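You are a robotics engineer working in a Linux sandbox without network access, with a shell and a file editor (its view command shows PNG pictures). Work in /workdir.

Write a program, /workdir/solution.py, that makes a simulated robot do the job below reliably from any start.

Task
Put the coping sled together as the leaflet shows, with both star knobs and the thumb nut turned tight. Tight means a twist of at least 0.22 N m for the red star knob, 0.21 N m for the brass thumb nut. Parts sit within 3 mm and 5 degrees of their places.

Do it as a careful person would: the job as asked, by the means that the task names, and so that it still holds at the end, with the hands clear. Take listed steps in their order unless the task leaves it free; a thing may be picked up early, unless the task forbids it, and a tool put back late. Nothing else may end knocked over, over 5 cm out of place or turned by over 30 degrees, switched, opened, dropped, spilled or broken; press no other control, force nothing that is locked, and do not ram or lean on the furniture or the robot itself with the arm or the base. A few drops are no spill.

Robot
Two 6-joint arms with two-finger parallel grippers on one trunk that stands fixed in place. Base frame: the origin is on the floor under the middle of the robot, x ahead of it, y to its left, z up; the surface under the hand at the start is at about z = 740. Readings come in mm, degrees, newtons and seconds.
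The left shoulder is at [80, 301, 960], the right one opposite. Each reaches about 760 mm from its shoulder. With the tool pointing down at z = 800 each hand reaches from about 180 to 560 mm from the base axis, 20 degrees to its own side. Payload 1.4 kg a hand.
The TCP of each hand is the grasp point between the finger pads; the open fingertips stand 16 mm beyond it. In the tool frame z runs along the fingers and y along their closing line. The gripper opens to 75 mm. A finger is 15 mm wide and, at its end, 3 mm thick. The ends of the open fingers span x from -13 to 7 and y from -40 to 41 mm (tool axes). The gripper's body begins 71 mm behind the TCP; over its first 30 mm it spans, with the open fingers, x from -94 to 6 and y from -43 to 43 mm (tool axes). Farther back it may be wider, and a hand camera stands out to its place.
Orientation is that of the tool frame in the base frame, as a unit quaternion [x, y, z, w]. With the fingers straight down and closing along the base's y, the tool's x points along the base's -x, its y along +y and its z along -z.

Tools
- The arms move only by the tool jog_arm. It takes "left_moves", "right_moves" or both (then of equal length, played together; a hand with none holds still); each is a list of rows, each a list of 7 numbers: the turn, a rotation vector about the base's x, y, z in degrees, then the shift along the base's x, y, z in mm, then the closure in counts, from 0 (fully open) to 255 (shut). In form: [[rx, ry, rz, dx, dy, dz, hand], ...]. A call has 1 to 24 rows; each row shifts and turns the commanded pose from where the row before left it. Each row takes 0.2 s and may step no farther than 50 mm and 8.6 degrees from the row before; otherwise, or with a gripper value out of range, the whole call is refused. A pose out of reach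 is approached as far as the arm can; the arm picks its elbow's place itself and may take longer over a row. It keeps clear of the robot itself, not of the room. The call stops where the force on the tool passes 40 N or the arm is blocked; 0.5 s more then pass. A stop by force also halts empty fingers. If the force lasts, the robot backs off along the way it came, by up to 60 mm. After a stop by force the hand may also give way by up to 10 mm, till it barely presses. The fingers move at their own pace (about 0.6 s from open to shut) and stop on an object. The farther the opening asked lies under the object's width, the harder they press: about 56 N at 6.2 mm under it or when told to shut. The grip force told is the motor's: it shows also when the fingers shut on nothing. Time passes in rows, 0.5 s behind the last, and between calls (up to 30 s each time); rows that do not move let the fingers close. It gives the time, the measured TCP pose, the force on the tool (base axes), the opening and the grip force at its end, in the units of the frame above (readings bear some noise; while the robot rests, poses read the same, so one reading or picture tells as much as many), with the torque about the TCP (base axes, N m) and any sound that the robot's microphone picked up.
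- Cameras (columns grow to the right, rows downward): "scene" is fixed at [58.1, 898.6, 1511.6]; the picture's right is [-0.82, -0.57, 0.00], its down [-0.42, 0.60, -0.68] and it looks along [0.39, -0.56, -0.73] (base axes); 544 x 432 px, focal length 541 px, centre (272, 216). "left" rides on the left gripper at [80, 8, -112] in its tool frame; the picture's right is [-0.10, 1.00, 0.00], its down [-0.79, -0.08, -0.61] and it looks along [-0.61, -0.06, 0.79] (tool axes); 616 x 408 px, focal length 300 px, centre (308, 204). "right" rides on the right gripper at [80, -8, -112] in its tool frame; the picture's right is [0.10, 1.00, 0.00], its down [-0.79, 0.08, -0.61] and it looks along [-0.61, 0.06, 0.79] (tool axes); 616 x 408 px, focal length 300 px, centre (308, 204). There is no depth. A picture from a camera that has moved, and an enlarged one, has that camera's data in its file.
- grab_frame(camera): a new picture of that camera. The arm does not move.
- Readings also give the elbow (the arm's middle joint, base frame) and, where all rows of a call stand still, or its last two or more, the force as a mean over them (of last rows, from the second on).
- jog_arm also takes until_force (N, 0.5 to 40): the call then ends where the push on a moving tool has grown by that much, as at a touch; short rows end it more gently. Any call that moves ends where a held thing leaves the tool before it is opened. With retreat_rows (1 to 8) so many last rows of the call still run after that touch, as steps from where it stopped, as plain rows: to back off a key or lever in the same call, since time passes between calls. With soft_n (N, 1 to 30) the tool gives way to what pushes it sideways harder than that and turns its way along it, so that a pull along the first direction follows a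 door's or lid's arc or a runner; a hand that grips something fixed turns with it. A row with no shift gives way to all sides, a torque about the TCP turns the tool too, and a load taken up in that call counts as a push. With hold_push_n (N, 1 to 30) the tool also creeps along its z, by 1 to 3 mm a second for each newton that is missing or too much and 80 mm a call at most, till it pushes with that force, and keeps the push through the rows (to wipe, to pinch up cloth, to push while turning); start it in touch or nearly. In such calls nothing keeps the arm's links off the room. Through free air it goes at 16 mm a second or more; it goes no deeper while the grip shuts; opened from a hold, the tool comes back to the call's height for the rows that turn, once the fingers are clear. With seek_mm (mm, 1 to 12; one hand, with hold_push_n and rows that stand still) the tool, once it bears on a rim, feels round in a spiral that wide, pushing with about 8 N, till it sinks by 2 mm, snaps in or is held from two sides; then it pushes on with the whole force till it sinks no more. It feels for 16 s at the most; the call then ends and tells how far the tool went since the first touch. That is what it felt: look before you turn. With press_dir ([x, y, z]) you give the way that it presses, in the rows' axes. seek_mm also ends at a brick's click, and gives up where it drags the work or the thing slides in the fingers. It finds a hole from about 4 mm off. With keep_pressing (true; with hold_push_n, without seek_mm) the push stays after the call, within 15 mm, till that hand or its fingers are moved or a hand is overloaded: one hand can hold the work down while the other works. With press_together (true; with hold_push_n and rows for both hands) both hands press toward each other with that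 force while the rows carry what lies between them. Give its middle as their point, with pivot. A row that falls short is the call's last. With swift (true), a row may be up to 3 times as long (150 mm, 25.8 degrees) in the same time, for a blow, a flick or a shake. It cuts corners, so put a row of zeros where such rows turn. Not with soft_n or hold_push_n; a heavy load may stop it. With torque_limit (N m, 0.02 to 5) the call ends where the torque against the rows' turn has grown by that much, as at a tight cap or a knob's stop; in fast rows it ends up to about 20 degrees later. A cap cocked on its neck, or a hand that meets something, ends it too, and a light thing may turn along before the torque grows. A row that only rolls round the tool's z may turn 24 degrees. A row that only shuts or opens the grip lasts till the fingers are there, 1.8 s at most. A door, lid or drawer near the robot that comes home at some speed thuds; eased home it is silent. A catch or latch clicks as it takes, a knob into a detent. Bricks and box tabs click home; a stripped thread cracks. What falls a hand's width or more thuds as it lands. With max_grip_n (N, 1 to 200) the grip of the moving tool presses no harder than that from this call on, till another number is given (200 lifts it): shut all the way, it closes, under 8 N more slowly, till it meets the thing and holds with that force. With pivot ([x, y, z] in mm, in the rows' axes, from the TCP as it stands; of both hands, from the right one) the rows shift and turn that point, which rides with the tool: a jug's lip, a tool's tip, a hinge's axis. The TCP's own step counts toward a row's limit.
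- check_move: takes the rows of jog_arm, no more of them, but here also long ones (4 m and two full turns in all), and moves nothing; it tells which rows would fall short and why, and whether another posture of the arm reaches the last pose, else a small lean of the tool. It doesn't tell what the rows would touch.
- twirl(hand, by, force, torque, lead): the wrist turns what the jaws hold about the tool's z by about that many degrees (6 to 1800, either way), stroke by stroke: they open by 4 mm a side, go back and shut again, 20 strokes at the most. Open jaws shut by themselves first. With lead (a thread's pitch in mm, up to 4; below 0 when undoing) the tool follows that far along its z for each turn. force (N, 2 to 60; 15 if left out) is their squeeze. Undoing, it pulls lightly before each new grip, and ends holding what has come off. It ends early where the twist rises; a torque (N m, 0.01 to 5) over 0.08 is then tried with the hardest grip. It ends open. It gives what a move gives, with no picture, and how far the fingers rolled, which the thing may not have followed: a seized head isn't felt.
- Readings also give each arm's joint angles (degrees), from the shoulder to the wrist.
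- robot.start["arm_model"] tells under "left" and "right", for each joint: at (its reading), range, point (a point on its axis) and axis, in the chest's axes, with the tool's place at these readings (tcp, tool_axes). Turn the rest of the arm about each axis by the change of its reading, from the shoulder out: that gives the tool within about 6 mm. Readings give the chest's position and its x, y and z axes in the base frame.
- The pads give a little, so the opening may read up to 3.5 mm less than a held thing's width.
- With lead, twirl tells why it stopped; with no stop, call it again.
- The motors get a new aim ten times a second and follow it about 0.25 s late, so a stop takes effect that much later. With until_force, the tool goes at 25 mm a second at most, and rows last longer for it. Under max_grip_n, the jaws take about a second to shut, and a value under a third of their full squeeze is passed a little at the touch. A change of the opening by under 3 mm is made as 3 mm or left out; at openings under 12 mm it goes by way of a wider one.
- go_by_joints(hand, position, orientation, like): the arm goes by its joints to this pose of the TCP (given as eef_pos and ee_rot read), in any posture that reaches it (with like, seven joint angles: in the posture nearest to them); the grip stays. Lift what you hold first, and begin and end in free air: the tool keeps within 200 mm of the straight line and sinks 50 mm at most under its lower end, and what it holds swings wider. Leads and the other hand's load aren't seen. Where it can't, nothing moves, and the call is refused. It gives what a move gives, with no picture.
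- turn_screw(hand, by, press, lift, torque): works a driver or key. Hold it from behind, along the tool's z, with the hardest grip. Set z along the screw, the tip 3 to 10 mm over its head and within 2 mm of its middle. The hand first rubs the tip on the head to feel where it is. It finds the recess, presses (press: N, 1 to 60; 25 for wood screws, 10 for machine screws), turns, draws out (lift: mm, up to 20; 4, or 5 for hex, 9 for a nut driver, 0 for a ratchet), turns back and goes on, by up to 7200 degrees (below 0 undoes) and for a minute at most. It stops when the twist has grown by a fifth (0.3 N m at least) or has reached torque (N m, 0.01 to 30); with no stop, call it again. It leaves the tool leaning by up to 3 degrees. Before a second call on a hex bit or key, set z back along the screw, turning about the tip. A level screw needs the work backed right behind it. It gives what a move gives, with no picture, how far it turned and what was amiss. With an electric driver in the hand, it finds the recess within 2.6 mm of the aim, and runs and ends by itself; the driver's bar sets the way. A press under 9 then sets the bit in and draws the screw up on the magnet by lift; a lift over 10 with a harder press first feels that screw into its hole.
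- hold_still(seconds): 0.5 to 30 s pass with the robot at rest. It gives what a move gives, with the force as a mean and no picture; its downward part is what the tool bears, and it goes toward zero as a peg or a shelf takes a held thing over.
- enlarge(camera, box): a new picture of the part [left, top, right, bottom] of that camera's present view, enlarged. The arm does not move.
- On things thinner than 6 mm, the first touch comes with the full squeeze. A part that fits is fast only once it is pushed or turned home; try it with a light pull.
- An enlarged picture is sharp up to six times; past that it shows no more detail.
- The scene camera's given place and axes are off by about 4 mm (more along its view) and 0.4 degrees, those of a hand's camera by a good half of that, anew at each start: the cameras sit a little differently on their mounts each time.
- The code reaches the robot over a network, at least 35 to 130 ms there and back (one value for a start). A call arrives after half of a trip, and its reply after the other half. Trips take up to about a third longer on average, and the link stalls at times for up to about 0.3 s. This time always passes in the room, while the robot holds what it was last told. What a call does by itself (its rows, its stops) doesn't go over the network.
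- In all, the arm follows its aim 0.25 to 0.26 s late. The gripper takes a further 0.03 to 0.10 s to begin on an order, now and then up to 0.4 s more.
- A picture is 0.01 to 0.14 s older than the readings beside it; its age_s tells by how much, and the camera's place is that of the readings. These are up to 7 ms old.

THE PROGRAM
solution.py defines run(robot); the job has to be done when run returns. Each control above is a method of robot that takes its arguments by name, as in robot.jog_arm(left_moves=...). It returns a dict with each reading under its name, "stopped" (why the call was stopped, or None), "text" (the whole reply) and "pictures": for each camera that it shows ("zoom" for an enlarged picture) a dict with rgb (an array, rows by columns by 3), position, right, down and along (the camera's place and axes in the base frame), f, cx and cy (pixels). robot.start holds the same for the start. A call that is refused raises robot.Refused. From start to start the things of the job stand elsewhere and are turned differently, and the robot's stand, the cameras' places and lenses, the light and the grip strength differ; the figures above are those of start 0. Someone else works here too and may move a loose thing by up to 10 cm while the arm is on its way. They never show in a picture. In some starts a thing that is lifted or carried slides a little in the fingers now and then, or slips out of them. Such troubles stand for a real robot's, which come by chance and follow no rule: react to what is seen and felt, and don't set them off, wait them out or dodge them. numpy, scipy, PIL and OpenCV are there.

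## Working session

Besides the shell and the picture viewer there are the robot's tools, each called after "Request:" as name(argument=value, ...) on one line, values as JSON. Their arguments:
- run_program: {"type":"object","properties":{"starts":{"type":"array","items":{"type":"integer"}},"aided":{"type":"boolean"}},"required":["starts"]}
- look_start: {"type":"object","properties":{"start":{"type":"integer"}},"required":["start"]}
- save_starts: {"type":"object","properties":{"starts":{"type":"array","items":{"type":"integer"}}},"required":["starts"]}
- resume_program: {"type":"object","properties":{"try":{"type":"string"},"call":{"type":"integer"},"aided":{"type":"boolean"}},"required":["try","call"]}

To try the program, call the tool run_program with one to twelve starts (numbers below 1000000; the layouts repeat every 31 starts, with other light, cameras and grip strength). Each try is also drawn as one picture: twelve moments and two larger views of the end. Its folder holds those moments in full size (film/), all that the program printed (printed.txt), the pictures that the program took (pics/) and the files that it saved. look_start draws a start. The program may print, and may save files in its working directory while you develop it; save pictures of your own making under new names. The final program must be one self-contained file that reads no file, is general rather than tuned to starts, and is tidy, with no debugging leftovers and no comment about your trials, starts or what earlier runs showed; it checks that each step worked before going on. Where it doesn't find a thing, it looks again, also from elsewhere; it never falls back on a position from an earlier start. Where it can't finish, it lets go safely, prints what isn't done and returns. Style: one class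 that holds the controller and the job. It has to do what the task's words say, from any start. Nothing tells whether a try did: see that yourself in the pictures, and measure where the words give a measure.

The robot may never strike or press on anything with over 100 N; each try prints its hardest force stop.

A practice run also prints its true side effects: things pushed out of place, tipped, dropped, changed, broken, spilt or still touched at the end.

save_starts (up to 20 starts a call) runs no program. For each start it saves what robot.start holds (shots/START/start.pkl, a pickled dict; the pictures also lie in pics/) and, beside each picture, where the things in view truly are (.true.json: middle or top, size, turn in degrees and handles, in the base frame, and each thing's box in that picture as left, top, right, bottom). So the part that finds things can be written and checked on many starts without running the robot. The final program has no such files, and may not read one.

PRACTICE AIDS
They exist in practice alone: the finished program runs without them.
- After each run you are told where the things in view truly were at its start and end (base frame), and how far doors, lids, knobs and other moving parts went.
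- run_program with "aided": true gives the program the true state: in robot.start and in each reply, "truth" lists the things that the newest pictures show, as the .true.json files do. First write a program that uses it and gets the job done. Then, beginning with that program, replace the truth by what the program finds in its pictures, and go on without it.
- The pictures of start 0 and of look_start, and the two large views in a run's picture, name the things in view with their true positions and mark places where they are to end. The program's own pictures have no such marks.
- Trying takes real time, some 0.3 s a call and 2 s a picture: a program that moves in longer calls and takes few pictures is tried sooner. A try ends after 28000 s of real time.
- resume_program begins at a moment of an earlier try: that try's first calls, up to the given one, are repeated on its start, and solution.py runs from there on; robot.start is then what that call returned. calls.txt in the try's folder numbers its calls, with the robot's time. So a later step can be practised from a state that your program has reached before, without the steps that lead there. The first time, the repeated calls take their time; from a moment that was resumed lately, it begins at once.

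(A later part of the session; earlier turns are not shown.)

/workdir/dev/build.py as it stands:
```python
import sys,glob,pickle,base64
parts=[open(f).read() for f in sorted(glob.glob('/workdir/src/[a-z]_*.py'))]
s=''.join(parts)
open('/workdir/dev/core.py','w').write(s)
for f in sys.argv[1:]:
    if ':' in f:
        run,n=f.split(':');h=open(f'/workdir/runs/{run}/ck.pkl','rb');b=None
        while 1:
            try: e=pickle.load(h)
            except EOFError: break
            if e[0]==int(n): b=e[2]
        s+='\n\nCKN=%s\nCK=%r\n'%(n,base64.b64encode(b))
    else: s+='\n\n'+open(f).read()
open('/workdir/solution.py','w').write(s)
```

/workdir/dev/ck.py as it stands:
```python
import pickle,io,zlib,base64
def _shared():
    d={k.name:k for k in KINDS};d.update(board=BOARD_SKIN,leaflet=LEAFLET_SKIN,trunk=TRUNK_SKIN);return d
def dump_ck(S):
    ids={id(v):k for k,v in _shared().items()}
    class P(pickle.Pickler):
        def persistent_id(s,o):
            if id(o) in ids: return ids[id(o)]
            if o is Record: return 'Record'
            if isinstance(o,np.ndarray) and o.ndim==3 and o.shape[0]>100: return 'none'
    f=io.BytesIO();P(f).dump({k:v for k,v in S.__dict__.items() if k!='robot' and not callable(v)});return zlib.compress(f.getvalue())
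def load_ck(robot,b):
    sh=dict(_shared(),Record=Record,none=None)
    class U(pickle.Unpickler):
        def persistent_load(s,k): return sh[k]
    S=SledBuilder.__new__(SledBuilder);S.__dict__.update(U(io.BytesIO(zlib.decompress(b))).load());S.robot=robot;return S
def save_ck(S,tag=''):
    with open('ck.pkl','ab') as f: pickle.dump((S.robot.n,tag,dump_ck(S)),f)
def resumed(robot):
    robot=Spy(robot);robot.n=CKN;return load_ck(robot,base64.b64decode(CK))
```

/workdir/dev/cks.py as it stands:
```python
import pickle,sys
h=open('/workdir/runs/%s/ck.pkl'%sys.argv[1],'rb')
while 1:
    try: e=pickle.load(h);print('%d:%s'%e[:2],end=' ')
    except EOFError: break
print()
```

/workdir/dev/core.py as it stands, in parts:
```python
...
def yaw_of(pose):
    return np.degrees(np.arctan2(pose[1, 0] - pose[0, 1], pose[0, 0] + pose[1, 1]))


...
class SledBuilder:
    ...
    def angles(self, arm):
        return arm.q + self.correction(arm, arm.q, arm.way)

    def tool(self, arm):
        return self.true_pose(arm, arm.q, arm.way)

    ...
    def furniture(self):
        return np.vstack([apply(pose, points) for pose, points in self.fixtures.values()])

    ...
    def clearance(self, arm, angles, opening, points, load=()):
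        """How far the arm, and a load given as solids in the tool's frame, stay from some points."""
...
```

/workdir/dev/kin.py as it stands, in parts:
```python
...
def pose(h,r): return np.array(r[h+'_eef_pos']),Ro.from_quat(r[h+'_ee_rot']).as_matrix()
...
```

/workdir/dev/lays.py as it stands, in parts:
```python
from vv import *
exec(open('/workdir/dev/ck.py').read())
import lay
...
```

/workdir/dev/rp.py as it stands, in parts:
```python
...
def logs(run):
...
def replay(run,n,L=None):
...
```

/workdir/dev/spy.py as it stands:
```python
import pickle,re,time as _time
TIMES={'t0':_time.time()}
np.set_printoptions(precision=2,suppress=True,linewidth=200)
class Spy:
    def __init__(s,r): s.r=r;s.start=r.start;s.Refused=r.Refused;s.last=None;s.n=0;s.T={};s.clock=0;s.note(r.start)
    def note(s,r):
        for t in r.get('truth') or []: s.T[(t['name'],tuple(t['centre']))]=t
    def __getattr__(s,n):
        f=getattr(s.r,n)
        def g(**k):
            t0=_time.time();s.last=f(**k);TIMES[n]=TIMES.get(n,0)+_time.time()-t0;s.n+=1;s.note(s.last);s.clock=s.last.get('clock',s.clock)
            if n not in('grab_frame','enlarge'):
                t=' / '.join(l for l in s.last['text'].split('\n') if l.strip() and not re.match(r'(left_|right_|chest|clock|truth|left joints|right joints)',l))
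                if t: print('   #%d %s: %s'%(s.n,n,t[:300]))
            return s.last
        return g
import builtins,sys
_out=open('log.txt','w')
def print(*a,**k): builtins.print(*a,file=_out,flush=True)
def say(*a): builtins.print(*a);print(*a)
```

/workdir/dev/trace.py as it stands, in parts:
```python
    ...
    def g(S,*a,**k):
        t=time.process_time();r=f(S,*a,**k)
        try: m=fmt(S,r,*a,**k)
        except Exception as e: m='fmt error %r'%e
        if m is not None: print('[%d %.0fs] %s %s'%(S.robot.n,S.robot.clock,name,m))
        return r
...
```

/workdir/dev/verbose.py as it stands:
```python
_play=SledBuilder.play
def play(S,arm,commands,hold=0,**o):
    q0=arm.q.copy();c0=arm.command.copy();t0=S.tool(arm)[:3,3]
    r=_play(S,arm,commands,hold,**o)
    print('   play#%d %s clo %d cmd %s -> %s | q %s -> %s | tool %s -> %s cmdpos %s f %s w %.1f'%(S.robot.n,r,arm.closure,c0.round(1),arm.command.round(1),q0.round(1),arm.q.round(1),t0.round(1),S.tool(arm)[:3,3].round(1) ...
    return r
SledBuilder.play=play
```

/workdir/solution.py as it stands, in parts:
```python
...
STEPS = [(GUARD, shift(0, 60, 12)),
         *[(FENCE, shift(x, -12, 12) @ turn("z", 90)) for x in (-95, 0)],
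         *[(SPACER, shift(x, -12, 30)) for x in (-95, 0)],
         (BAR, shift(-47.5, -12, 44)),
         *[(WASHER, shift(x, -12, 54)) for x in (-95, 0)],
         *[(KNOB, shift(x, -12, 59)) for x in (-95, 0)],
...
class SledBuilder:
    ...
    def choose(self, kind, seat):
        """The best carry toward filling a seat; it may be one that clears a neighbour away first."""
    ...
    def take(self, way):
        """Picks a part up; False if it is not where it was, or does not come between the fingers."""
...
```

View /workdir/runs/051_start136/film.png

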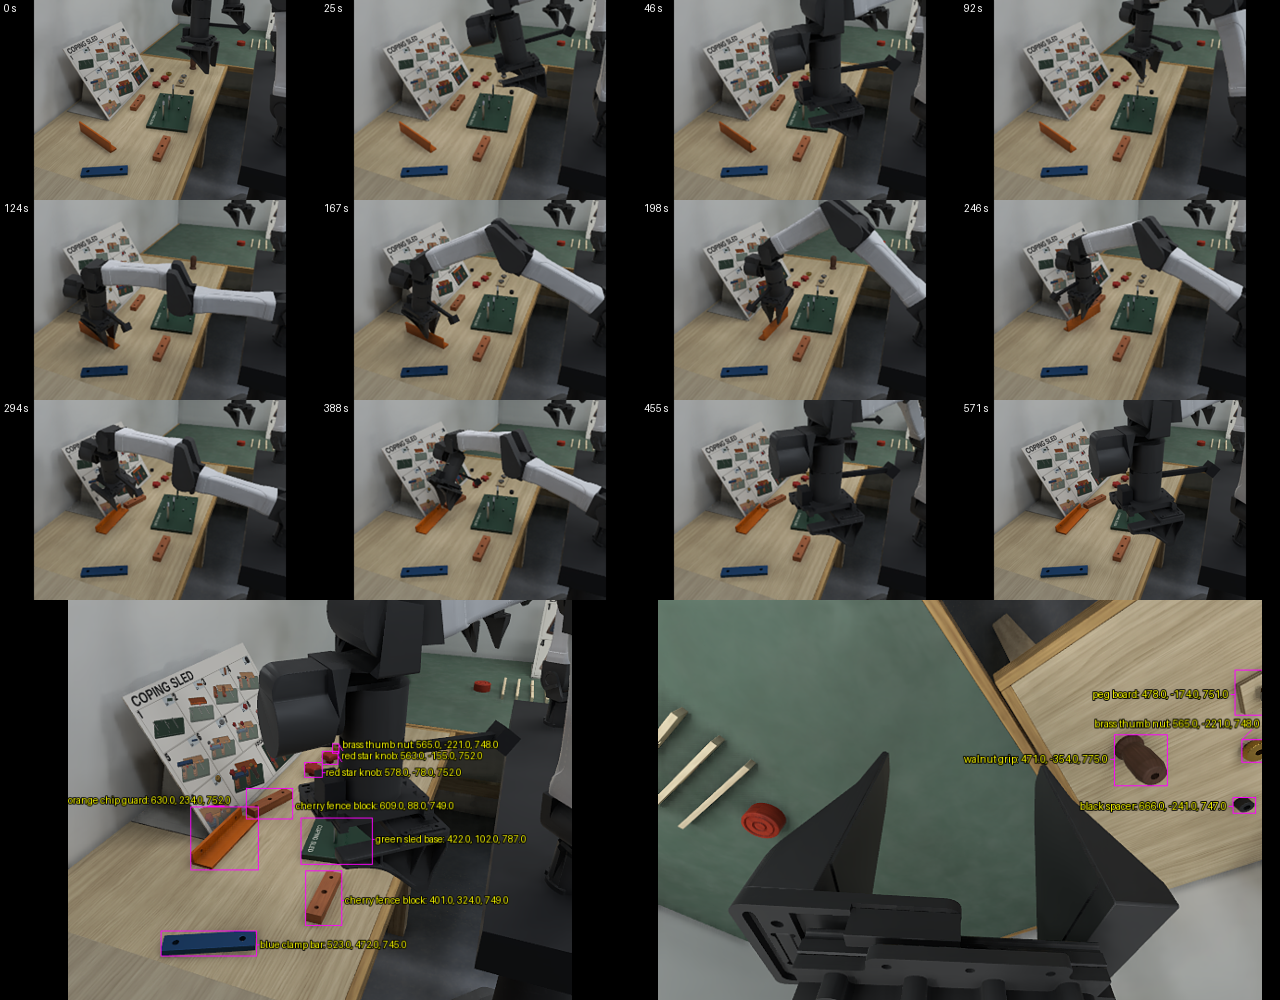

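```bash
cd /workdir && grep -E "^   #" runs/051_start136/log.txt | cut -c1-330; cat > /tmp/a.py <<'E'
import sys; sys.path.insert(0,'/workdir/dev')
from rp import *
run='051_start136'
L=logs(run)
for n in L:
    if 40<n<145:
        S,v=replay(run,n,L); a=v.arm; g=S.parts[0]
        t=S.tool(a)
        print(n,a.name[0],'q',a.q.round(1),'tool',t[:3,3].round(),'w',a.width,'guard',None if g.pose is None else (g.pose[:3,3].round(),round(yaw_of(g.pose))), 'clr leaflet %.0f'%S.clearance(a,S.angles(a),a.width,S.furniture()))
print({k:(p[:3,3].round(),yaw_of(p)) for k,(p,_) in S.fixtures.items()})
E
dev/py /tmp/a.py; grep -A12 '"leaflet"' shots/12/pics/000_scene.true.json | tr -d '\n ' | cut -c1-300
```

```text
   #134 jog_arm: stops so far: 1, the hardest at 40 N / stopped in row 3 (left hand): the force on the tool passed its limit at 40 N (the readings are from after the stop); the commanded pose is now the measured one
   #135 go_by_joints: stops so far: 1, the hardest at 40 N
   #137 jog_arm: stops so far: 1, the hardest at 40 N
   #140 jog_arm: stops so far: 1, the hardest at 40 N
   #141 jog_arm: stops so far: 1, the hardest at 40 N
   #144 jog_arm: stops so far: 1, the hardest at 40 N
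   #145 jog_arm: stops so far: 1, the hardest at 40 N
   #147 jog_arm: stops so far: 1, the hardest at 40 N
   #150 jog_arm: stops so far: 1, the hardest at 40 N
   #153 jog_arm: stops so far: 1, the hardest at 40 N
   #156 jog_arm: stops so far: 2, the hardest at 40 N / stopped in row 4 (left hand): the force on the tool passed its limit at 40 N (the readings are from after the stop); the commanded pose is now the measured one
   #157 go_by_joints: stops so far: 2, the hardest at 40 N
   #158 jog_arm: stops so far: 2, the hardest at 40 N
   #161 jog_arm: stops so far: 2, the hardest at 40 N
   #162 jog_arm: stops so far: 2, the hardest at 40 N
   #164 jog_arm: left hand out of reach, approached as far as the arm can: row 5 (row 5: the arm can't take that pose from this posture; short by 4.0 mm and 2.0 degrees) / stops so far: 2, the hardest at 40 N
   #165 go_by_joints: stops so far: 2, the hardest at 40 N
   #166 jog_arm: stops so far: 2, the hardest at 40 N
   #168 jog_arm: stops so far: 2, the hardest at 40 N
   #170 jog_arm: stops so far: 2, the hardest at 40 N
   #174 jog_arm: stops so far: 2, the hardest at 40 N
   #176 jog_arm: stops so far: 2, the hardest at 40 N
   #180 jog_arm: stops so far: 2, the hardest at 40 N
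   #182 jog_arm: stops so far: 2, the hardest at 40 N
   #186 jog_arm: stops so far: 2, the hardest at 40 N
   #188 jog_arm: stops so far: 2, the hardest at 40 N
   #192 jog_arm: stops so far: 2, the hardest at 40 N
   #193 jog_arm: stops so far: 2, the hardest at 40 N
   #195 jog_arm: stops so far: 2, the hardest at 40 N
   #197 jog_arm: stops so far: 2, the hardest at 40 N
   #199 jog_arm: stops so far: 2, the hardest at 40 N
   #201 jog_arm: stops so far: 2, the hardest at 40 N
   #203 jog_arm: stops so far: 2, the hardest at 40 N
   #205 jog_arm: stops so far: 2, the hardest at 40 N
   #207 jog_arm: stops so far: 2, the hardest at 40 N
   #209 jog_arm: stops so far: 2, the hardest at 40 N
   #211 jog_arm: stops so far: 2, the hardest at 40 N
   #213 jog_arm: stops so far: 2, the hardest at 40 N
   #215 jog_arm: stops so far: 2, the hardest at 40 N
   #217 jog_arm: stops so far: 2, the hardest at 40 N
   #218 jog_arm: stops so far: 2, the hardest at 40 N
   #219 go_by_joints: stops so far: 2, the hardest at 40 N
   #220 jog_arm: stops so far: 2, the hardest at 40 N
   #222 jog_arm: stops so far: 2, the hardest at 40 N
   #224 jog_arm: stops so far: 2, the hardest at 40 N
   #226 jog_arm: stops so far: 2, the hardest at 40 N
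   #228 jog_arm: stops so far: 2, the hardest at 40 N
   #230 jog_arm: stops so far: 2, the hardest at 40 N
   #232 jog_arm: stops so far: 2, the hardest at 40 N
   #234 jog_arm: stops so far: 2, the hardest at 40 N
   #236 jog_arm: stops so far: 2, the hardest at 40 N
   #238 jog_arm: stops so far: 2, the hardest at 40 N
   #240 jog_arm: stops so far: 2, the hardest at 40 N
   #242 jog_arm: stops so far: 2, the hardest at 40 N
   #244 jog_arm: stops so far: 2, the hardest at 40 N
   #245 go_by_joints: stops so far: 2, the hardest at 40 N
   #246 jog_arm: stops so far: 2, the hardest at 40 N
   #249 jog_arm: stops so far: 2, the hardest at 40 N
   #251 jog_arm: stops so far: 2, the hardest at 40 N
   #253 jog_arm: stops so far: 2, the hardest at 40 N
   #254 jog_arm: stops so far: 2, the hardest at 40 N
   #256 jog_arm: stops so far: 2, the hardest at 40 N
   #258 jog_arm: stops so far: 2, the hardest at 40 N
   #259 jog_arm: stops so far: 2, the hardest at 40 N
   #260 jog_arm: stops so far: 2, the hardest at 40 N
   #261 jog_arm: stops so far: 2, the hardest at 40 N
   #262 jog_arm: stops so far: 2, the hardest at 40 N
   #266 jog_arm: stops so far: 2, the hardest at 40 N
   #268 go_by_joints: stops so far: 2, the hardest at 40 N
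   #269 jog_arm: stops so far: 2, the hardest at 40 N
   #270 jog_arm: stops so far: 2, the hardest at 40 N
41 l q [-27.2  35.8  90.2  36.6   2.7  25.1] tool [446.  93. 833.] w 34.2 guard (array([624., 349., 739.]), -21) clr leaflet 40
43 l q [-26.3  38.2  93.3  29.8   2.7  24.5] tool [453.  94. 804.] w 34.2 guard (array([624., 349., 739.]), -21) clr leaflet 40
52 l q [-27.9  21.1  87.6  62.6  -2.2  13. ] tool [372. 119. 939.] w 74.6 guard (array([624., 349., 739.]), -21) clr leaflet 40
54 l q [ 11.3  58.4  51.4  53.1 -10.1 -26.4] tool [575. 382. 826.] w 26.4 guard (array([624., 349., 739.]), -21) clr leaflet 40
55 l q [ 11.3  58.4  51.4  53.1 -10.1 -26.5] tool [575. 382. 826.] w 26.4 guard (array([620., 346., 740.]), -21) clr leaflet 40
57 l q [  8.8  70.7  36.4  56.1  -9.4 -24.6] tool [602. 367. 786.] w 26.4 guard (array([620., 346., 740.]), -21) clr leaflet 40
59 l q [  8.7  74.5  31.2  57.8  -9.4 -24.6] tool [607. 367. 776.] w 26.4 guard (array([625., 347., 741.]), -21) clr leaflet 40
61 l q [  8.8  75.3  25.4  64.3  -9.5 -24.7] tool [601. 366. 793.] w 26.4 guard (array([628., 347., 741.]), -21) clr leaflet 40
62 l q [  8.8  77.2  28.   65.7  -9.4 -24.7] tool [579. 364. 766.] w 26.4 guard (array([628., 347., 741.]), -21) clr leaflet 40
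64 l q [  7.9  77.6  27.   59.9  -8.7 -20.4] tool [605. 358. 766.] w 26.4 guard (array([629., 342., 742.]), -18) clr leaflet 39
66 l q [  8.   77.5  29.   63.7  -8.9 -20.5] tool [581. 355. 757.] w 26.6 guard (array([636., 342., 742.]), -17) clr leaflet 39
67 l q [  8.   77.5  28.9  63.8  -8.9 -20.5] tool [581. 355. 757.] w 26.6 guard (array([636., 342., 742.]), -17) clr leaflet 39
68 l q [  8.   77.6  28.8  63.8  -8.9 -20.5] tool [581. 355. 757.] w 26.6 guard (array([632., 338., 739.]), -15) clr leaflet 39
76 l q [ 9.1 46.8 76.5 30.4 -6.7 -3.3] tool [567. 354. 816.] w 38.6 guard (array([632., 338., 739.]), -15) clr leaflet 40
77 l q [ 9.1 46.8 77.  30.3 -6.7 -3.3] tool [565. 353. 814.] w 38.6 guard (array([632., 338., 739.]), -15) clr leaflet 40
78 l q [ 9.1 46.8 77.1 30.3 -6.6 -3.3] tool [565. 353. 814.] w 38.6 guard (array([632., 338., 739.]), -15) clr leaflet 40
80 l q [ 7.2 42.4 71.  45.3 -5.7 -1.9] tool [545. 339. 867.] w 74.6 guard (array([632., 338., 739.]), -15) clr leaflet 40
82 l q [  8.   38.1  88.   38.3  -8.  -15. ] tool [492. 340. 825.] w 25.9 guard (array([560., 343., 751.]), 168) clr leaflet 40
84 l q [  8.2  47.2  73.3  43.5  -7.2 -15. ] tool [532. 348. 821.] w 25.9 guard (array([596., 328., 741.]), -12) clr leaflet 40
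85 l q [  8.2  47.2  73.3  43.6  -7.2 -15. ] tool [532. 348. 821.] w 25.9 guard (array([597., 328., 739.]), -12) clr leaflet 40
87 l q [  6.6  59.6  59.4  44.5  -6.9 -13.4] tool [572. 343. 782.] w 25.9 guard (array([596., 328., 739.]), -12) clr leaflet 40
89 l q [  6.5  59.8  60.2  42.5  -6.6 -13.7] tool [574. 342. 777.] w 25.9 guard (array([596., 327., 740.]), -12) clr leaflet 40
91 l q [  6.5  59.8  60.2  42.5  -6.6 -13.7] tool [574. 342. 776.] w 5.3 guard (array([596., 327., 740.]), -12) clr leaflet 40
93 l q [  6.5  57.1  56.   52.   -6.7 -13.7] tool [563. 341. 814.] w 5.3 guard None clr leaflet 40
94 l q [  6.5  57.1  56.   52.   -6.7 -13.7] tool [563. 341. 814.] w 5.3 guard None clr leaflet 40
95 l q [  6.5  57.1  56.   52.   -6.7 -13.7] tool [563. 341. 814.] w 5.3 guard None clr leaflet 40
96 l q [  6.5  57.1  56.   52.   -6.7 -13.7] tool [563. 341. 814.] w 5.3 guard None clr leaflet 40
98 l q [ -8.2  47.1  76.6  49.4   9.9 102.5] tool [535. 211. 807.] w 5.3 guard None clr leaflet 40
103 l q [ -8.3  42.7  84.4  44.6  11.  102.6] tool [522. 215. 806.] w 20.3 guard (array([548., 239., 739.]), 90) clr leaflet 40
105 l q [-10.4  25.7  96.6  35.6   4.9  33.6] tool [476. 211. 873.] w 74.7 guard (array([548., 239., 739.]), 90) clr leaflet 40
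107 l q [  0.2  45.8  75.3  56.2 -13.2 -90.8] tool [521. 297. 821.] w 26.1 guard (array([534., 239., 741.]), 85) clr leaflet 40
108 l q [  0.3  45.9  75.3  56.3 -13.2 -90.9] tool [521. 297. 821.] w 26.1 guard (array([535., 238., 739.]), 85) clr leaflet 40
110 l q [ -4.1  47.4  78.6  50.3 -12.6 -84.9] tool [519. 267. 796.] w 25.9 guard (array([535., 238., 739.]), 85) clr leaflet 40
111 l q [ -4.1  47.4  78.6  50.3 -12.6 -84.8] tool [519. 267. 796.] w 25.9 guard (array([535., 238., 739.]), 85) clr leaflet 40
113 l q [ -4.   48.7  76.6  48.9 -12.6 -85.2] tool [532. 266. 795.] w 25.8 guard (array([540., 232., 736.]), 85) clr leaflet 40
114 l q [ -4.   48.7  76.5  49.  -12.6 -85.2] tool [532. 266. 795.] w 25.8 guard (array([540., 232., 736.]), 85) clr leaflet 40
117 l q [ -5.4  48.9  76.5  48.  -11.6 -85.2] tool [536. 259. 794.] w 25.8 guard (array([540., 232., 736.]), 85) clr leaflet 40
118 l q [ -5.4  48.9  76.5  48.  -11.6 -85.2] tool [536. 259. 794.] w 25.8 guard (array([540., 232., 736.]), 85) clr leaflet 40
121 l q [-6.2 46.9 63.5 64.5 -2.1 10.4] tool [494. 235. 868.] w 75.0 guard (array([540., 232., 736.]), 85) clr leaflet 40
123 l q [  0.4  54.9  59.5  65.5 -15.1 -93.3] tool [546. 292. 818.] w 26.4 guard (array([563., 234., 740.]), 83) clr leaflet 40
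124 l q [  0.5  55.   59.4  65.5 -15.1 -93.3] tool [546. 292. 817.] w 26.4 guard (array([563., 234., 740.]), 83) clr leaflet 40
126 l q [ -5.2  58.4  64.8  55.4 -15.5 -87.5] tool [544. 248. 767.] w 26.4 guard (array([565., 231., 740.]), 83) clr leaflet 40
127 l q [ -5.2  58.5  64.8  55.5 -15.5 -87.5] tool [544. 248. 767.] w 26.4 guard (array([565., 231., 740.]), 83) clr leaflet 40
130 l q [ -2.   29.4  91.5  38.5  -6.8 -12.1] tool [489. 267. 871.] w 75.0 guard (array([565., 231., 740.]), 83) clr leaflet 40
132 l q [ -4.8  59.2  53.8  65.7  -7.3 -93.8] tool [564. 274. 810.] w 26.4 guard (array([578., 225., 742.]), 78) clr leaflet 40
133 l q [ -4.8  59.2  53.6  65.8  -7.3 -93.9] tool [565. 274. 810.] w 26.4 guard (array([578., 225., 742.]), 78) clr leaflet 40
136 l q [ -5.4  59.4  55.6  64.   -6.3 -92.5] tool [560. 271. 800.] w 26.4 guard (array([577., 225., 740.]), 78) clr leaflet 40
138 l q [ -6.8  61.9  52.   60.2  -6.8 -89.3] tool [584. 256. 795.] w 26.2 guard (array([579., 224., 741.]), 78) clr leaflet 40
139 l q [ -6.8  61.9  51.8  60.3  -6.8 -89.3] tool [584. 256. 795.] w 26.2 guard (array([579., 224., 741.]), 78) clr leaflet 40
142 l q [ -7.7  59.7  56.4  57.9  -8.8 -88.9] tool [576. 243. 792.] w 26.2 guard (array([579., 224., 741.]), 78) clr leaflet 40
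143 l q [ -7.7  59.7  56.3  58.   -8.8 -88.9] tool [576. 243. 792.] w 26.2 guard (array([579., 224., 741.]), 78) clr leaflet 40
{'trunk': (array([  0.,   0., 740.]), np.float64(0.0)), 'leaflet': (array([649.,  30., 740.]), np.float64(-90.0)), 'board': (array([ 477., -182.,  740.]), np.float64(-86.87119194813877))}
```

```bash
cd /workdir && sed -i 's/cmdpos %s f %s w %.1f'"'"'%(/cmdpos %s f %s w %.1f fr %s %s'"'"'%(/; s/arm.force.round(0),arm.width))/arm.force.round(0),arm.width,arm.friction[:,0].round(1),arm.friction[:,1].round(1)))/' dev/verbose.py && cat > dev/t23.py <<'E'
def run(robot):
    S=resumed(robot);S.steps=STEPS[sum(p.mounted for p in S.parts):]
    for a in S.arms.values(): print(a.name,a.friction.T,S.state[a.errors],a.command,a.q)
    way=S.choose(*S.steps[0]); print(S.take(way))
E
python3 dev/cks.py 051_start136; python3 dev/build.py dev/spy.py dev/ck.py dev/trace.py dev/verbose.py 051_start136:52 dev/t23.py && python3 -m py_compile solution.py && echo ok; sed -n 38,72p runs/051_start136/calls.txt | tr '\n' ';'
```

```text
37:slide 52:slide 52:guard 
ok
38 72.7 s jog_arm;39 73.5 s go_by_joints;40 77.4 s jog_arm;41 77.5 s grab_frame;42 79.5 s jog_arm;43 79.6 s grab_frame;44 81.4 s jog_arm;45 82.6 s jog_arm;46 84.2 s jog_arm;47 85.7 s jog_arm;48 86.5 s go_by_joints;49 87.6 s jog_arm;50 89.4 s jog_arm;51 91.7 s jog_arm;52 91.8 s grab_frame;53 110.7 s jog_arm;54 110.9 s grab_frame;55 112.3 s enlarge;56 114.4 s jog_arm;57 114.5 s enlarge;58 116.3 s jog_arm;59 116.4 s enlarge;60 117.9 s jog_arm;61 118.0 s enlarge;62 120.0 s enlarge;63 122.1 s jog_arm;64 122.2 s enlarge;65 123.8 s jog_arm;66 124.0 s enlarge;67 124.2 s enlarge;68 124.5 s enlarge;69 125.8 s jog_arm;70 126.6 s jog_arm;71 128.1 s jog_arm;72 133.9 s jog_arm;
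```

Request:
resume_program(try="051_start136", call=52)

```text
start 136: the program ran to its end; ended at 118 s after 25 calls; force stops 0; side effects: cs guard is still touched; picture: runs/052_start136/film.png
truly, at the start (base frame, mm): green sled base middle [442.0, 99.0, 787.0], turned 99.0 degrees; cherry fence block middle [401.0, 324.0, 749.0], turned 2.0 degrees; black spacer middle [407.0, -78.0, 747.0], turned 172.0 degrees; thick steel washer middle [476.0, -144.0, 759.0], turned -87.0 degrees; cherry fence block middle [594.0, 92.0, 749.0], turned 3.0 degrees; black spacer middle [666.0, -241.0, 747.0], turned -46.0 degrees; thick steel washer middle [480.0, -204.0, 759.0], turned -87.0 degrees; blue clamp bar middle [523.0, 472.0, 745.0], turned 25.0 degrees; walnut grip middle [471.0, -354.0, 775.0], turned 138.0 degrees; orange chip guard middle [623.0, 353.0, 761.0], turned -21.0 degrees; red star knob middle [578.0, -78.0, 752.0], turned -73.0 degrees; red star knob middle [563.0, -155.0, 752.0], turned -20.0 degrees; brass thumb nut middle [565.0, -221.0, 748.0], turned 167.0 degrees; peg board middle [478.0, -174.0, 751.0], turned -87.0 degrees
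truly, at the end (base frame, mm): green sled base middle [422.0, 102.0, 787.0], turned 98.0 degrees; cherry fence block middle [401.0, 324.0, 749.0], turned 2.0 degrees; cherry fence block middle [594.0, 92.0, 749.0], turned 3.0 degrees; black spacer middle [666.0, -241.0, 747.0], turned -46.0 degrees; blue clamp bar middle [523.0, 472.0, 745.0], turned 25.0 degrees; walnut grip middle [471.0, -354.0, 775.0], turned 138.0 degrees; orange chip guard middle [605.0, 348.0, 765.0], turned -21.0 degrees; red star knob middle [578.0, -78.0, 752.0], turned -73.0 degrees; brass thumb nut middle [565.0, -221.0, 748.0], turned 167.0 degrees; leaflet middle [739.0, 34.0, 873.0], turned -90.0 degrees; peg board middle [478.0, -174.0, 751.0], turned -87.0 degrees; red rosette middle [265.0, -860.0, 753.0], turned 180.0 degrees
```

```bash
cd /workdir && cat runs/052_start136/log.txt | cut -c1-420; sed -n 52,80p runs/052_start136/calls.txt | tr '\n' ';'
```

```text
left [[ 0.12 -0.14 -0.4   0.15 -0.03 -0.07]
 [ 0.35  1.68  0.96  1.41  1.16  0.67]] [ -0.21   0.56  -0.19   4.56   2.04  -4.23   0.16   0.09   0.05   0.12   0.18   0.1    0.46   1.14   0.18  -0.85  12.39 -14.13  -5.37] [-28.56  19.55  86.12  64.18  -3.28  12.16] [-27.94  21.11  87.56  62.57  -2.22  12.96]
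right [[-0.06 -0.19 -0.09 -0.1   0.   -0.  ]
 [ 0.43  1.54  0.88  1.39  1.1   0.86]] [-0.1   1.07  0.79  2.76  0.37  1.09  0.19  0.09  0.04  0.11  0.16  0.11  0.2   1.29 -0.05 -1.14 11.3  -8.08  2.08] [-43.55   5.22  99.    71.17  -2.38   2.93] [-43.29   4.42  99.68  72.44  -1.51   2.21]
   play#53 True clo 166 cmd [-28.6  19.5  86.1  64.2  -3.3  12.2] -> [ 11.5  59.9  50.8  51.5 -11.2 -27.2] | q [-27.9  21.1  87.6  62.6  -2.2  13. ] -> [ 11.2  58.8  50.7  53.1  -9.9 -26.5] | tool [371.6 119.4 938.1] -> [577.4 385.6 824.4] cmdpos [ 4.3 -0.1 -9. ] f [-14.  -3.  -0.] w 26.4 fr [ 0.1 -0.1 -0.4  0.2 -0.  -0.1] [0.3 1.7 1.  1.4 1.2 0.7]
[55 97s] measure_loose sh 1.00/1.00 n 77 d [ 0.  -0.1  0.   0.2  0.1 -0.1]
   play#56 True clo 166 cmd [ 11.5  59.9  50.8  51.5 -11.2 -27.2] -> [  8.3  71.9  35.8  57.3  -8.2 -24. ] | q [ 11.3  58.9  50.4  53.2 -10.  -26.6] -> [  8.9  71.   36.   56.7  -9.3 -24.6] | tool [577.9 382.9 825.8] -> [600.3 365.6 785.5] cmdpos [-4.3 -3.4 -8.1] f [-14.  -2.   0.] w 26.4 fr [ 0.  -0.4 -0.2  0.  -0.1 -0.1] [0.3 1.4 0.7 1.5 1.2 0.7]
[57 101s] measure_loose sh 1.00/1.00 n 72 d [ 0.2 -0.2 -0.1  4.2  2.1  1.1]
   play#58 True clo 166 cmd [  8.3  71.9  35.8  57.3  -8.2 -24. ] -> [  8.   74.8  32.   55.1  -8.2 -24.7] | q [  8.9  71.   35.8  56.8  -9.4 -24.6] -> [  8.5  74.   31.5  55.1  -9.3 -24.7] | tool [601.2 367.8 785.9] -> [618.6 367.3 779.9] cmdpos [ -4.3  -2.4 -10.3] f [-13.  -1.   1.] w 26.4 fr [-0.1 -0.5  0.1 -0.2 -0.1 -0.1] [0.4 1.3 0.5 1.3 1.2 0.7]
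[59 103s] measure_loose sh 1.00/0.97 n 58 d [ 0.1  0.1 -0.1  0.7  1.3  1.4]
   play#60 True clo 166 cmd [  8.   74.8  32.   55.1  -8.2 -24.7] -> [  8.5  75.9  23.9  63.1  -9.4 -24.7] | q [  8.6  74.1  31.3  55.1  -9.4 -24.6] -> [  8.6  74.1  26.3  61.6  -9.5 -24.7] | tool [618.  367.  779.9] -> [611.3 366.2 801. ] cmdpos [-1.4 -1.5 -5.2] f [-14.  -2.   0.] w 26.4 fr [-0.1 -0.5  0.2 -0.  -0.1 -0.1] [0.4 1.2 0.3 1.1 1.2 0.7]
   play#61 True clo 166 cmd [  8.5  75.9  23.9  63.1  -9.4 -24.7] -> [  8.5  69.9  34.3  55.9  -8.2 -25.6] | q [  8.6  74.1  26.3  61.6  -9.5 -24.7] -> [  8.6  72.5  32.6  57.3  -9.2 -24.8] | tool [612.3 366.2 801.1] -> [609.  366.4 787.7] cmdpos [ 6.1  3.9 16.8] f [16.  3. -2.] w 26.4 fr [-0.1 -0.5  0.2 -0.  -0.1 -0.1] [0.4 1.2 0.3 1.1 1.2 0.7]
[63 106s] measure_loose sh 1.00/1.00 n 75 d [ 0.1 -0.1  0.2 -1.9 -0.1  2.4]
   play#64 True clo 166 cmd [  8.5  69.9  34.3  55.9  -8.2 -25.6] -> [  8.1  69.3  37.2  53.5  -9.4 -23.9] | q [  8.6  72.6  32.7  57.5  -9.3 -24.8] -> [  8.5  72.3  35.8  55.1  -9.4 -24.4] | tool [606.2 365.9 784.6] -> [604.2 363.9 774. ] cmdpos [ 9.4 -3.3 22.2] f [17.  4. -2.] w 26.4 fr [-0.1 -0.8  0.5 -0.1 -0.1 -0.1] [0.4 1.4 0.6 1.2 1.2 0.7]
[65 109s] measure_loose sh 1.00/1.00 n 64 d [ 0.1 -0.2 -0.1 -3.1 -0.8  2.5]
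   play#66 True clo 166 cmd [  8.1  69.3  37.2  53.5  -9.4 -23.9] -> [  8.4  69.3  30.3  62.   -9.6 -24.5] | q [  8.5  72.4  35.5  55.2  -9.5 -24.4] -> [  8.6  70.1  31.8  60.4  -9.4 -24.5] | tool [604.4 364.7 774.4] -> [604.6 365.4 811.1] cmdpos [ 1.3 -1.5 14.1] f [-5. -0. -3.] w 26.4 fr [-0.1 -0.9  0.6 -0.1 -0.1 -0.1] [0.4 1.5 0.7 1.3 1.2 0.7]
   play#67 True clo 166 cmd [  8.4  69.3  30.3  62.   -9.6 -24.5] -> [  8.   73.9  30.9  57.3  -8.2 -25.5] | q [  8.6  70.1  31.8  60.4  -9.4 -24.5] -> [  8.5  72.6  32.6  56.5  -9.2 -25. ] | tool [605.3 364.8 810.8] -> [611.5 365.8 785. ] cmdpos [ 0.5 -1.5 -4.2] f [-16.  -2.  -1.] w 26.4 fr [-0.1 -0.9  0.6 -0.1 -0.1 -0.1] [0.4 1.5 0.7 1.3 1.2 0.7]
[68 112s] measure_loose sh 1.00/1.00 n 65 d [ 0.2 -0.1  0.1 -0.9  1.9  2.2]
   play#69 True clo 166 cmd [  8.   73.9  30.9  57.3  -8.2 -25.5] -> [  8.4  75.5  29.9  59.3  -9.4 -24. ] | q [  8.5  72.6  32.   56.4  -9.3 -25. ] -> [  8.6  74.2  30.5  58.7  -9.4 -24.7] | tool [614.2 366.4 790. ] -> [606.7 365.6 781.6] cmdpos [-4.1 -2.8 -9.8] f [-12.  -2.   1.] w 26.4 fr [-0.1 -0.8  0.4 -0.  -0.1 -0. ] [0.4 1.6 0.9 1.1 1.1 0.6]
[70 114s] measure_loose sh 1.00/1.00 n 77 d [ 0.2 -0.2 -0.1 -0.1  1.4  1.4]
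[70 114s] reach_for True calls 15 miss [-3.7  2.7  4.7]
   play#71 True clo 255 cmd [  8.4  75.5  29.9  59.3  -9.4 -24. ] -> [  8.4  75.5  29.9  59.3  -9.4 -24. ] | q [  8.6  74.4  30.2  58.7  -9.4 -24.6] -> [  8.6  74.8  29.4  59.2  -9.4 -24.4] | tool [608.1 365.5 781.6] -> [608.3 365.6 781.2] cmdpos [-4.9 -2.9 -9.8] f [12.  2.  4.] w 5.3 fr [-0.1 -0.8  0.4 -0.2 -0.1 -0. ] [0.4 1.6 0.9 1.  1.1 0.6]
[72 116s] measure_held True w 5.3 sh 1.00/1.00 n 63 d [-0.2 -0.   0.8  0.5 -2.4 -0.2]
   play#73 True clo 255 cmd [  8.4  75.5  29.9  59.3  -9.4 -24. ] -> [  8.5  77.2  21.9  65.8  -9.6 -24.4] | q [  8.6  74.9  29.1  59.3  -9.4 -24.4] -> [  8.6  74.3  27.   63.   -9.4 -24.4] | tool [608.6 365.4 781.2] -> [603.2 364.8 795.5] cmdpos [ 0.5 -1.3 -3.4] f [-17.  -4.  -1.] w 5.3 fr [-0.1 -0.8  0.4 -0.2 -0.1 -0. ] [0.4 1.6 0.9 1.  1.1 0.6]
[77 118s] measure_held True w 5.3 sh 1.00/1.00 n 86 d [ 0.1 -0.1 -0.1  0.2 -0.  -0.2]
[77 118s] take True
True
52 91.8 s grab_frame;53 97.0 s jog_arm;54 97.1 s grab_frame;55 98.8 s enlarge;56 100.9 s jog_arm;57 101.0 s enlarge;58 102.8 s jog_arm;59 103.0 s enlarge;60 104.5 s jog_arm;61 106.1 s jog_arm;62 106.2 s enlarge;63 107.7 s enlarge;64 109.2 s jog_arm;65 109.3 s enlarge;66 110.9 s jog_arm;67 112.5 s jog_arm;68 112.7 s enlarge;69 114.4 s jog_arm;70 114.5 s enlarge;71 115.8 s jog_arm;72 116.0 s enlarge;73 117.5 s jog_arm;74 117.7 s enlarge;75 117.9 s enlarge;76 118.0 s enlarge;77 118.2 s enlarge;
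```

```bash
cd /workdir && cat > solution.py <<'E'
def show(t,r): print(t,r['clock'],r['left_eef_pos'],r['left_joint angles'],r['left_contact_force'],r['left_torque'],r['left_width'],r['stopped'],r['chest position'])
def run(robot):
    show('start',robot.start); print(robot.start['text'][:300])
    for i in range(6): show('still',robot.hold_still(seconds=0.5))
    print(robot.check_move(left_moves=[[0,0,0,0,0,0,166]])['text'][:400])
    for i in range(2): show('zero',robot.jog_arm(left_moves=[[0,0,0,0,0,0,166]]*2))
    print(robot.start.get('arm_model'))
E
echo ok
```

```text
ok
```

Request:
resume_program(try="051_start136", call=60)

```text
start 136: the program ran to its end; ended at 127 s after 9 calls; force stops 1, the hardest at 40 N; side effects: none; picture: runs/053_start136/film.png
truly, at the start (base frame, mm): green sled base middle [442.0, 99.0, 787.0], turned 99.0 degrees; cherry fence block middle [401.0, 324.0, 749.0], turned 2.0 degrees; black spacer middle [407.0, -78.0, 747.0], turned 172.0 degrees; thick steel washer middle [476.0, -144.0, 759.0], turned -87.0 degrees; cherry fence block middle [594.0, 92.0, 749.0], turned 3.0 degrees; black spacer middle [666.0, -241.0, 747.0], turned -46.0 degrees; thick steel washer middle [480.0, -204.0, 759.0], turned -87.0 degrees; blue clamp bar middle [523.0, 472.0, 745.0], turned 25.0 degrees; walnut grip middle [471.0, -354.0, 775.0], turned 138.0 degrees; orange chip guard middle [623.0, 353.0, 761.0], turned -21.0 degrees; red star knob middle [578.0, -78.0, 752.0], turned -73.0 degrees; red star knob middle [563.0, -155.0, 752.0], turned -20.0 degrees; brass thumb nut middle [565.0, -221.0, 748.0], turned 167.0 degrees; peg board middle [478.0, -174.0, 751.0], turned -87.0 degrees
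truly, at the end (base frame, mm): green sled base middle [422.0, 102.0, 787.0], turned 98.0 degrees; cherry fence block middle [401.0, 324.0, 749.0], turned 2.0 degrees; black spacer middle [407.0, -78.0, 747.0], turned 172.0 degrees; thick steel washer middle [476.0, -144.0, 759.0], turned -87.0 degrees; cherry fence block middle [594.0, 92.0, 749.0], turned 3.0 degrees; black spacer middle [666.0, -241.0, 747.0], turned -46.0 degrees; thick steel washer middle [480.0, -204.0, 759.0], turned -87.0 degrees; blue clamp bar middle [523.0, 472.0, 745.0], turned 25.0 degrees; walnut grip middle [471.0, -354.0, 775.0], turned 138.0 degrees; orange chip guard middle [622.0, 347.0, 761.0], turned -18.0 degrees; red star knob middle [578.0, -78.0, 752.0], turned -73.0 degrees; brass thumb nut middle [565.0, -221.0, 748.0], turned 167.0 degrees; leaflet middle [739.0, 34.0, 873.0], turned -90.0 degrees; peg board middle [478.0, -174.0, 751.0], turned -87.0 degrees; red rosette middle [265.0, -860.0, 753.0], turned 180.0 degrees
commanded pose is now the measured one [-0.1, -0.0, 959.8]
still 120.0 [584.4, 372.1, 766.8] [-8.8, 76.9, 0.0, 28.8, 64.9, 80.6, -24.7] [13.7, 3.1, -1.2] [-0.04, 0.12, -0.03] 26.4 None [-0.1, -0.0, 959.8]
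still 121.2 [584.3, 372.1, 766.7] [-8.8, 76.9, 0.0, 28.9, 64.9, 80.6, -24.7] [14.3, 2.2, 0.0] [-0.04, 0.12, -0.01] 26.4 None [-0.1, -0.0, 959.8]
still 122.3 [584.2, 372.1, 766.7] [-8.8, 76.9, 0.0, 28.9, 64.9, 80.6, -24.7] [13.2, 2.6, -0.9] [-0.06, 0.11, -0.01] 26.4 None [-0.1, -0.0, 959.8]
still 123.4 [584.2, 372.1, 766.7] [-8.8, 76.9, 0.0, 28.9, 64.9, 80.6, -24.7] [12.7, 2.9, -1.8] [-0.03, 0.12, 0.0] 26.4 None [-0.1, -0.0, 959.8]
still 124.5 [584.1, 372.1, 766.8] [-8.8, 76.8, 0.0, 29.0, 64.9, 80.6, -24.7] [12.6, 2.0, -2.3] [-0.02, 0.13, 0.0] 26.4 None [-0.1, -0.0, 959.8]
every row is in reach
zero 125.7 [584.1, 372.1, 766.8] [-8.8, 76.8, 0.0, 29.0, 64.9, 80.6, -24.7] [13.0, 1.9, -1.6] [-0.02, 0.1, -0.01] 26.4 None [-0.1, -0.0, 959.8]
zero 126.7 [584.1, 372.1, 766.8] [-8.8, 76.8, 0.0, 29.0, 64.8, 80.6, -24.7] [13.0, 1.8, -1.8] [0.0, 0.17, -0.02] 26.4 None [-0.1, -0.0, 959.8]
{'left': {'at': [27.15, 8.54, 0.0, 93.29, 77.2, 90.05, 26.55], 'range': [[-148.0, 173.0], [-88.0, 118.0], [0.0, 0.0], [2.0, 175.0], [-88.0, 88.0], [2.0, 178.0], [-118.0, 118.0]], 'point': [[60.0, 300.0, -40.9], [77.8, 290.9, 0.0], [77.8, 290.9, 0.0], [112.7, 273.0, 261.1], [337.0, 157.9, 269.6], [373.3, 139.4, 196.3], [338.7, 157.1, 160.3]], 'axis': [[0.0, 0.0, -1.0], [0.4563, 0.8898, 0.0], [0.0, 0.0, 0.0], [0.4563, 0.8898, 0.0], [0.4563, 0.8898, 0.0], [0.8897, -0.4562, 0.0169], [-0.0155, 0.007, 0.9999]], 'slides': [False, False, False, False, False, False, False], 'tcp': [296.7, 156.7, 28.6], 'tool_axes': [[-0.9998, 0.0103, -0.0155], [0.0104, 0.9999, -0.0068], [0.0155, -0.007, -0.9999]]}, 'right': {'at': [-33.44, 5.7, 0.0, 97.67, 78.18, 90.47, -32.49], 'range': [[-148.0, 173.0], [-88.0, 118.0], [0.0, 0.0], [2.0, 175.0], [-88.0, 88.0], [2.0, 178.0], [-118.0, 118.0]], 'point': [[60.0, -300.0, -40.9],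 [76.7, -311.0, 0.0], [76.7, -311.0, 0.0], [98.6, -325.5, 262.7], [309.1, -464.5, 264.4], [340.3, -485.1, 189.4], [306.4, -463.1, 155.2]], 'axis': [[0.0, 0.0, 1.0], [0.5511, 0.8344, 0.0], [0.0, 0.0, 0.0], [0.5511, 0.8344, 0.0], [0.5511, 0.8344, 0.0], [-0.8341, 0.5509, 0.0271], [-0.0272, 0.0081, -0.9996]], 'slides': [False, False, False, False, False, False, False], 'tcp': [258.9, -461.3, 25.4], 'tool_axes': [[-0.9995, 0.0164, 0.0273], [0.0166, 0.9998, 0.0076], [-0.0272, 0.0081, -0.9996]]}}
```

```bash
cd /workdir && head -c 2500 runs/053_start136/printed.txt | cut -c1-500; tail -12 runs/053_start136/calls.txt
```

```text
start 117.9 [607.6, 375.2, 798.1] [-8.8, 75.3, 0.0, 25.3, 64.0, 80.6, -24.7] [-21.4, -3.1, 0.1] [0.02, -0.08, 0.0] 26.4 None [-0.1, -0.0, 959.8]
clock: 117.9
left_eef_pos: [607.6, 375.2, 798.1]
left_ee_rot: [0.148, 0.977, -0.04, 0.151]
left_contact_force: [-21.4, -3.1, 0.1]
left_torque: [0.02, -0.08, 0.0]
left_width: 26.4
left_gripper_force: 0.1
left_joint angles: [-8.8, 75.3, 0.0, 25.3, 64.0, 80.6, -24.7]
left_elbow: [332.0, 342.1, 1027.2]

still 118.9 [579.8, 371.5, 767.3] [-8.8, 77.1, 0.0, 28.4, 66.3, 80.6, -24.7] [12.3, 2.1, 0.2] [-0.03, 0.17, 0.01] 26.4 stopped (left hand): the force on the tool passed its limit at 40 N (the readings are from after the stop); the commanded pose is now the measured one [-0.1, -0.0, 959.8]
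still 120.0 [584.4, 372.1, 766.8] [-8.8, 76.9, 0.0, 28.8, 64.9, 80.6, -24.7] [13.7, 3.1, -1.2] [-0.04, 0.12, -0.03] 26.4 None [-0.1, -0.0, 959.8]
still 121.2 [584.3, 372.1, 766.7] [-8.8, 76.9, 0.0, 28.9, 64.9, 80.6, -24.7] [14.3, 2.2, 0.0] [-0.04, 0.12, -0.01] 26.4 None [-0.1, -0.0, 959.8]
still 122.3 [584.2, 372.1, 766.7] [-8.8, 76.9, 0.0, 28.9, 64.9, 80.6, -24.7] [13.2, 2.6, -0.9] [-0.06, 0.11, -0.01] 26.4 None [-0.1, -0.0, 959.8]
still 123.4 [584.2, 372.1, 766.7] [-8.8, 76.9, 0.0, 28.9, 64.9, 80.6, -24.7] [12.7, 2.9, -1.8] [-0.03, 0.12, 0.0] 26.4 None [-0.1, -0.0, 959.8]
still 124.5 [584.1, 372.1, 766.8] [-8.8, 76.8, 0.0, 29.0, 64.9, 80.6, -24.7] [12.6, 2.0, -2.3] [-0.02, 0.13, 0.0] 26.4 None [-0.1, -0.0, 959.8]
every row is in reach
zero 125.7 [584.1, 372.1, 766.8] [-8.8, 76.8, 0.0, 29.0, 64.9, 80.6, -24.7] [13.0, 1.9, -1.6] [-0.02, 0.1, -0.01] 26.4 None [-0.1, -0.0, 959.8]
zero 126.7 [584.1, 372.1, 766.8] [-8.8, 76.8, 0.0, 29.0, 64.8, 80.6, -24.7] [13.0, 1.8, -1.8] [0.0, 0.17, -0.02] 26.4 None [-0.1, -0.0, 959.8]
{'left': {'at': [27.15, 8.54, 0.0, 93.29, 77.2, 90.05, 26.55], 'range': [[-148.0, 173.0], [-88.0, 118.0], [0.0, 0.0], [2.0, 175.0], [-88.0, 88.0], [2.0, 178.0], [-118.0, 118.0]], 'point': [[60.0, 300.0, -40.9], [77.8, 290.9, 0.0], [77.8, 290.9, 0.0], [112.7, 273.0, 261.1], [337.0, 157.9, 269.6], [373.3, 139.4, 196.3], [338.7, 157.1, 160.3]], 'axis': [[0.0, 0.0, -1.0], [0.4563, 0.8898, 0.0], [0.0, 0.0, 0.0], [0.4563, 0.8898, 0.0], [0.4563, 0.8898, 0.0], [0.8897, -0.4562, 0.0169], [-0.0155, 0.007,
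58 116.3 s jog_arm
59 116.4 s enlarge
60 117.9 s jog_arm
61 118.9 s hold_still
62 120.0 s hold_still
63 121.2 s hold_still
64 122.3 s hold_still
65 123.4 s hold_still
66 124.5 s hold_still
67 124.6 s check_move
68 125.7 s jog_arm
69 126.7 s jog_arm
```

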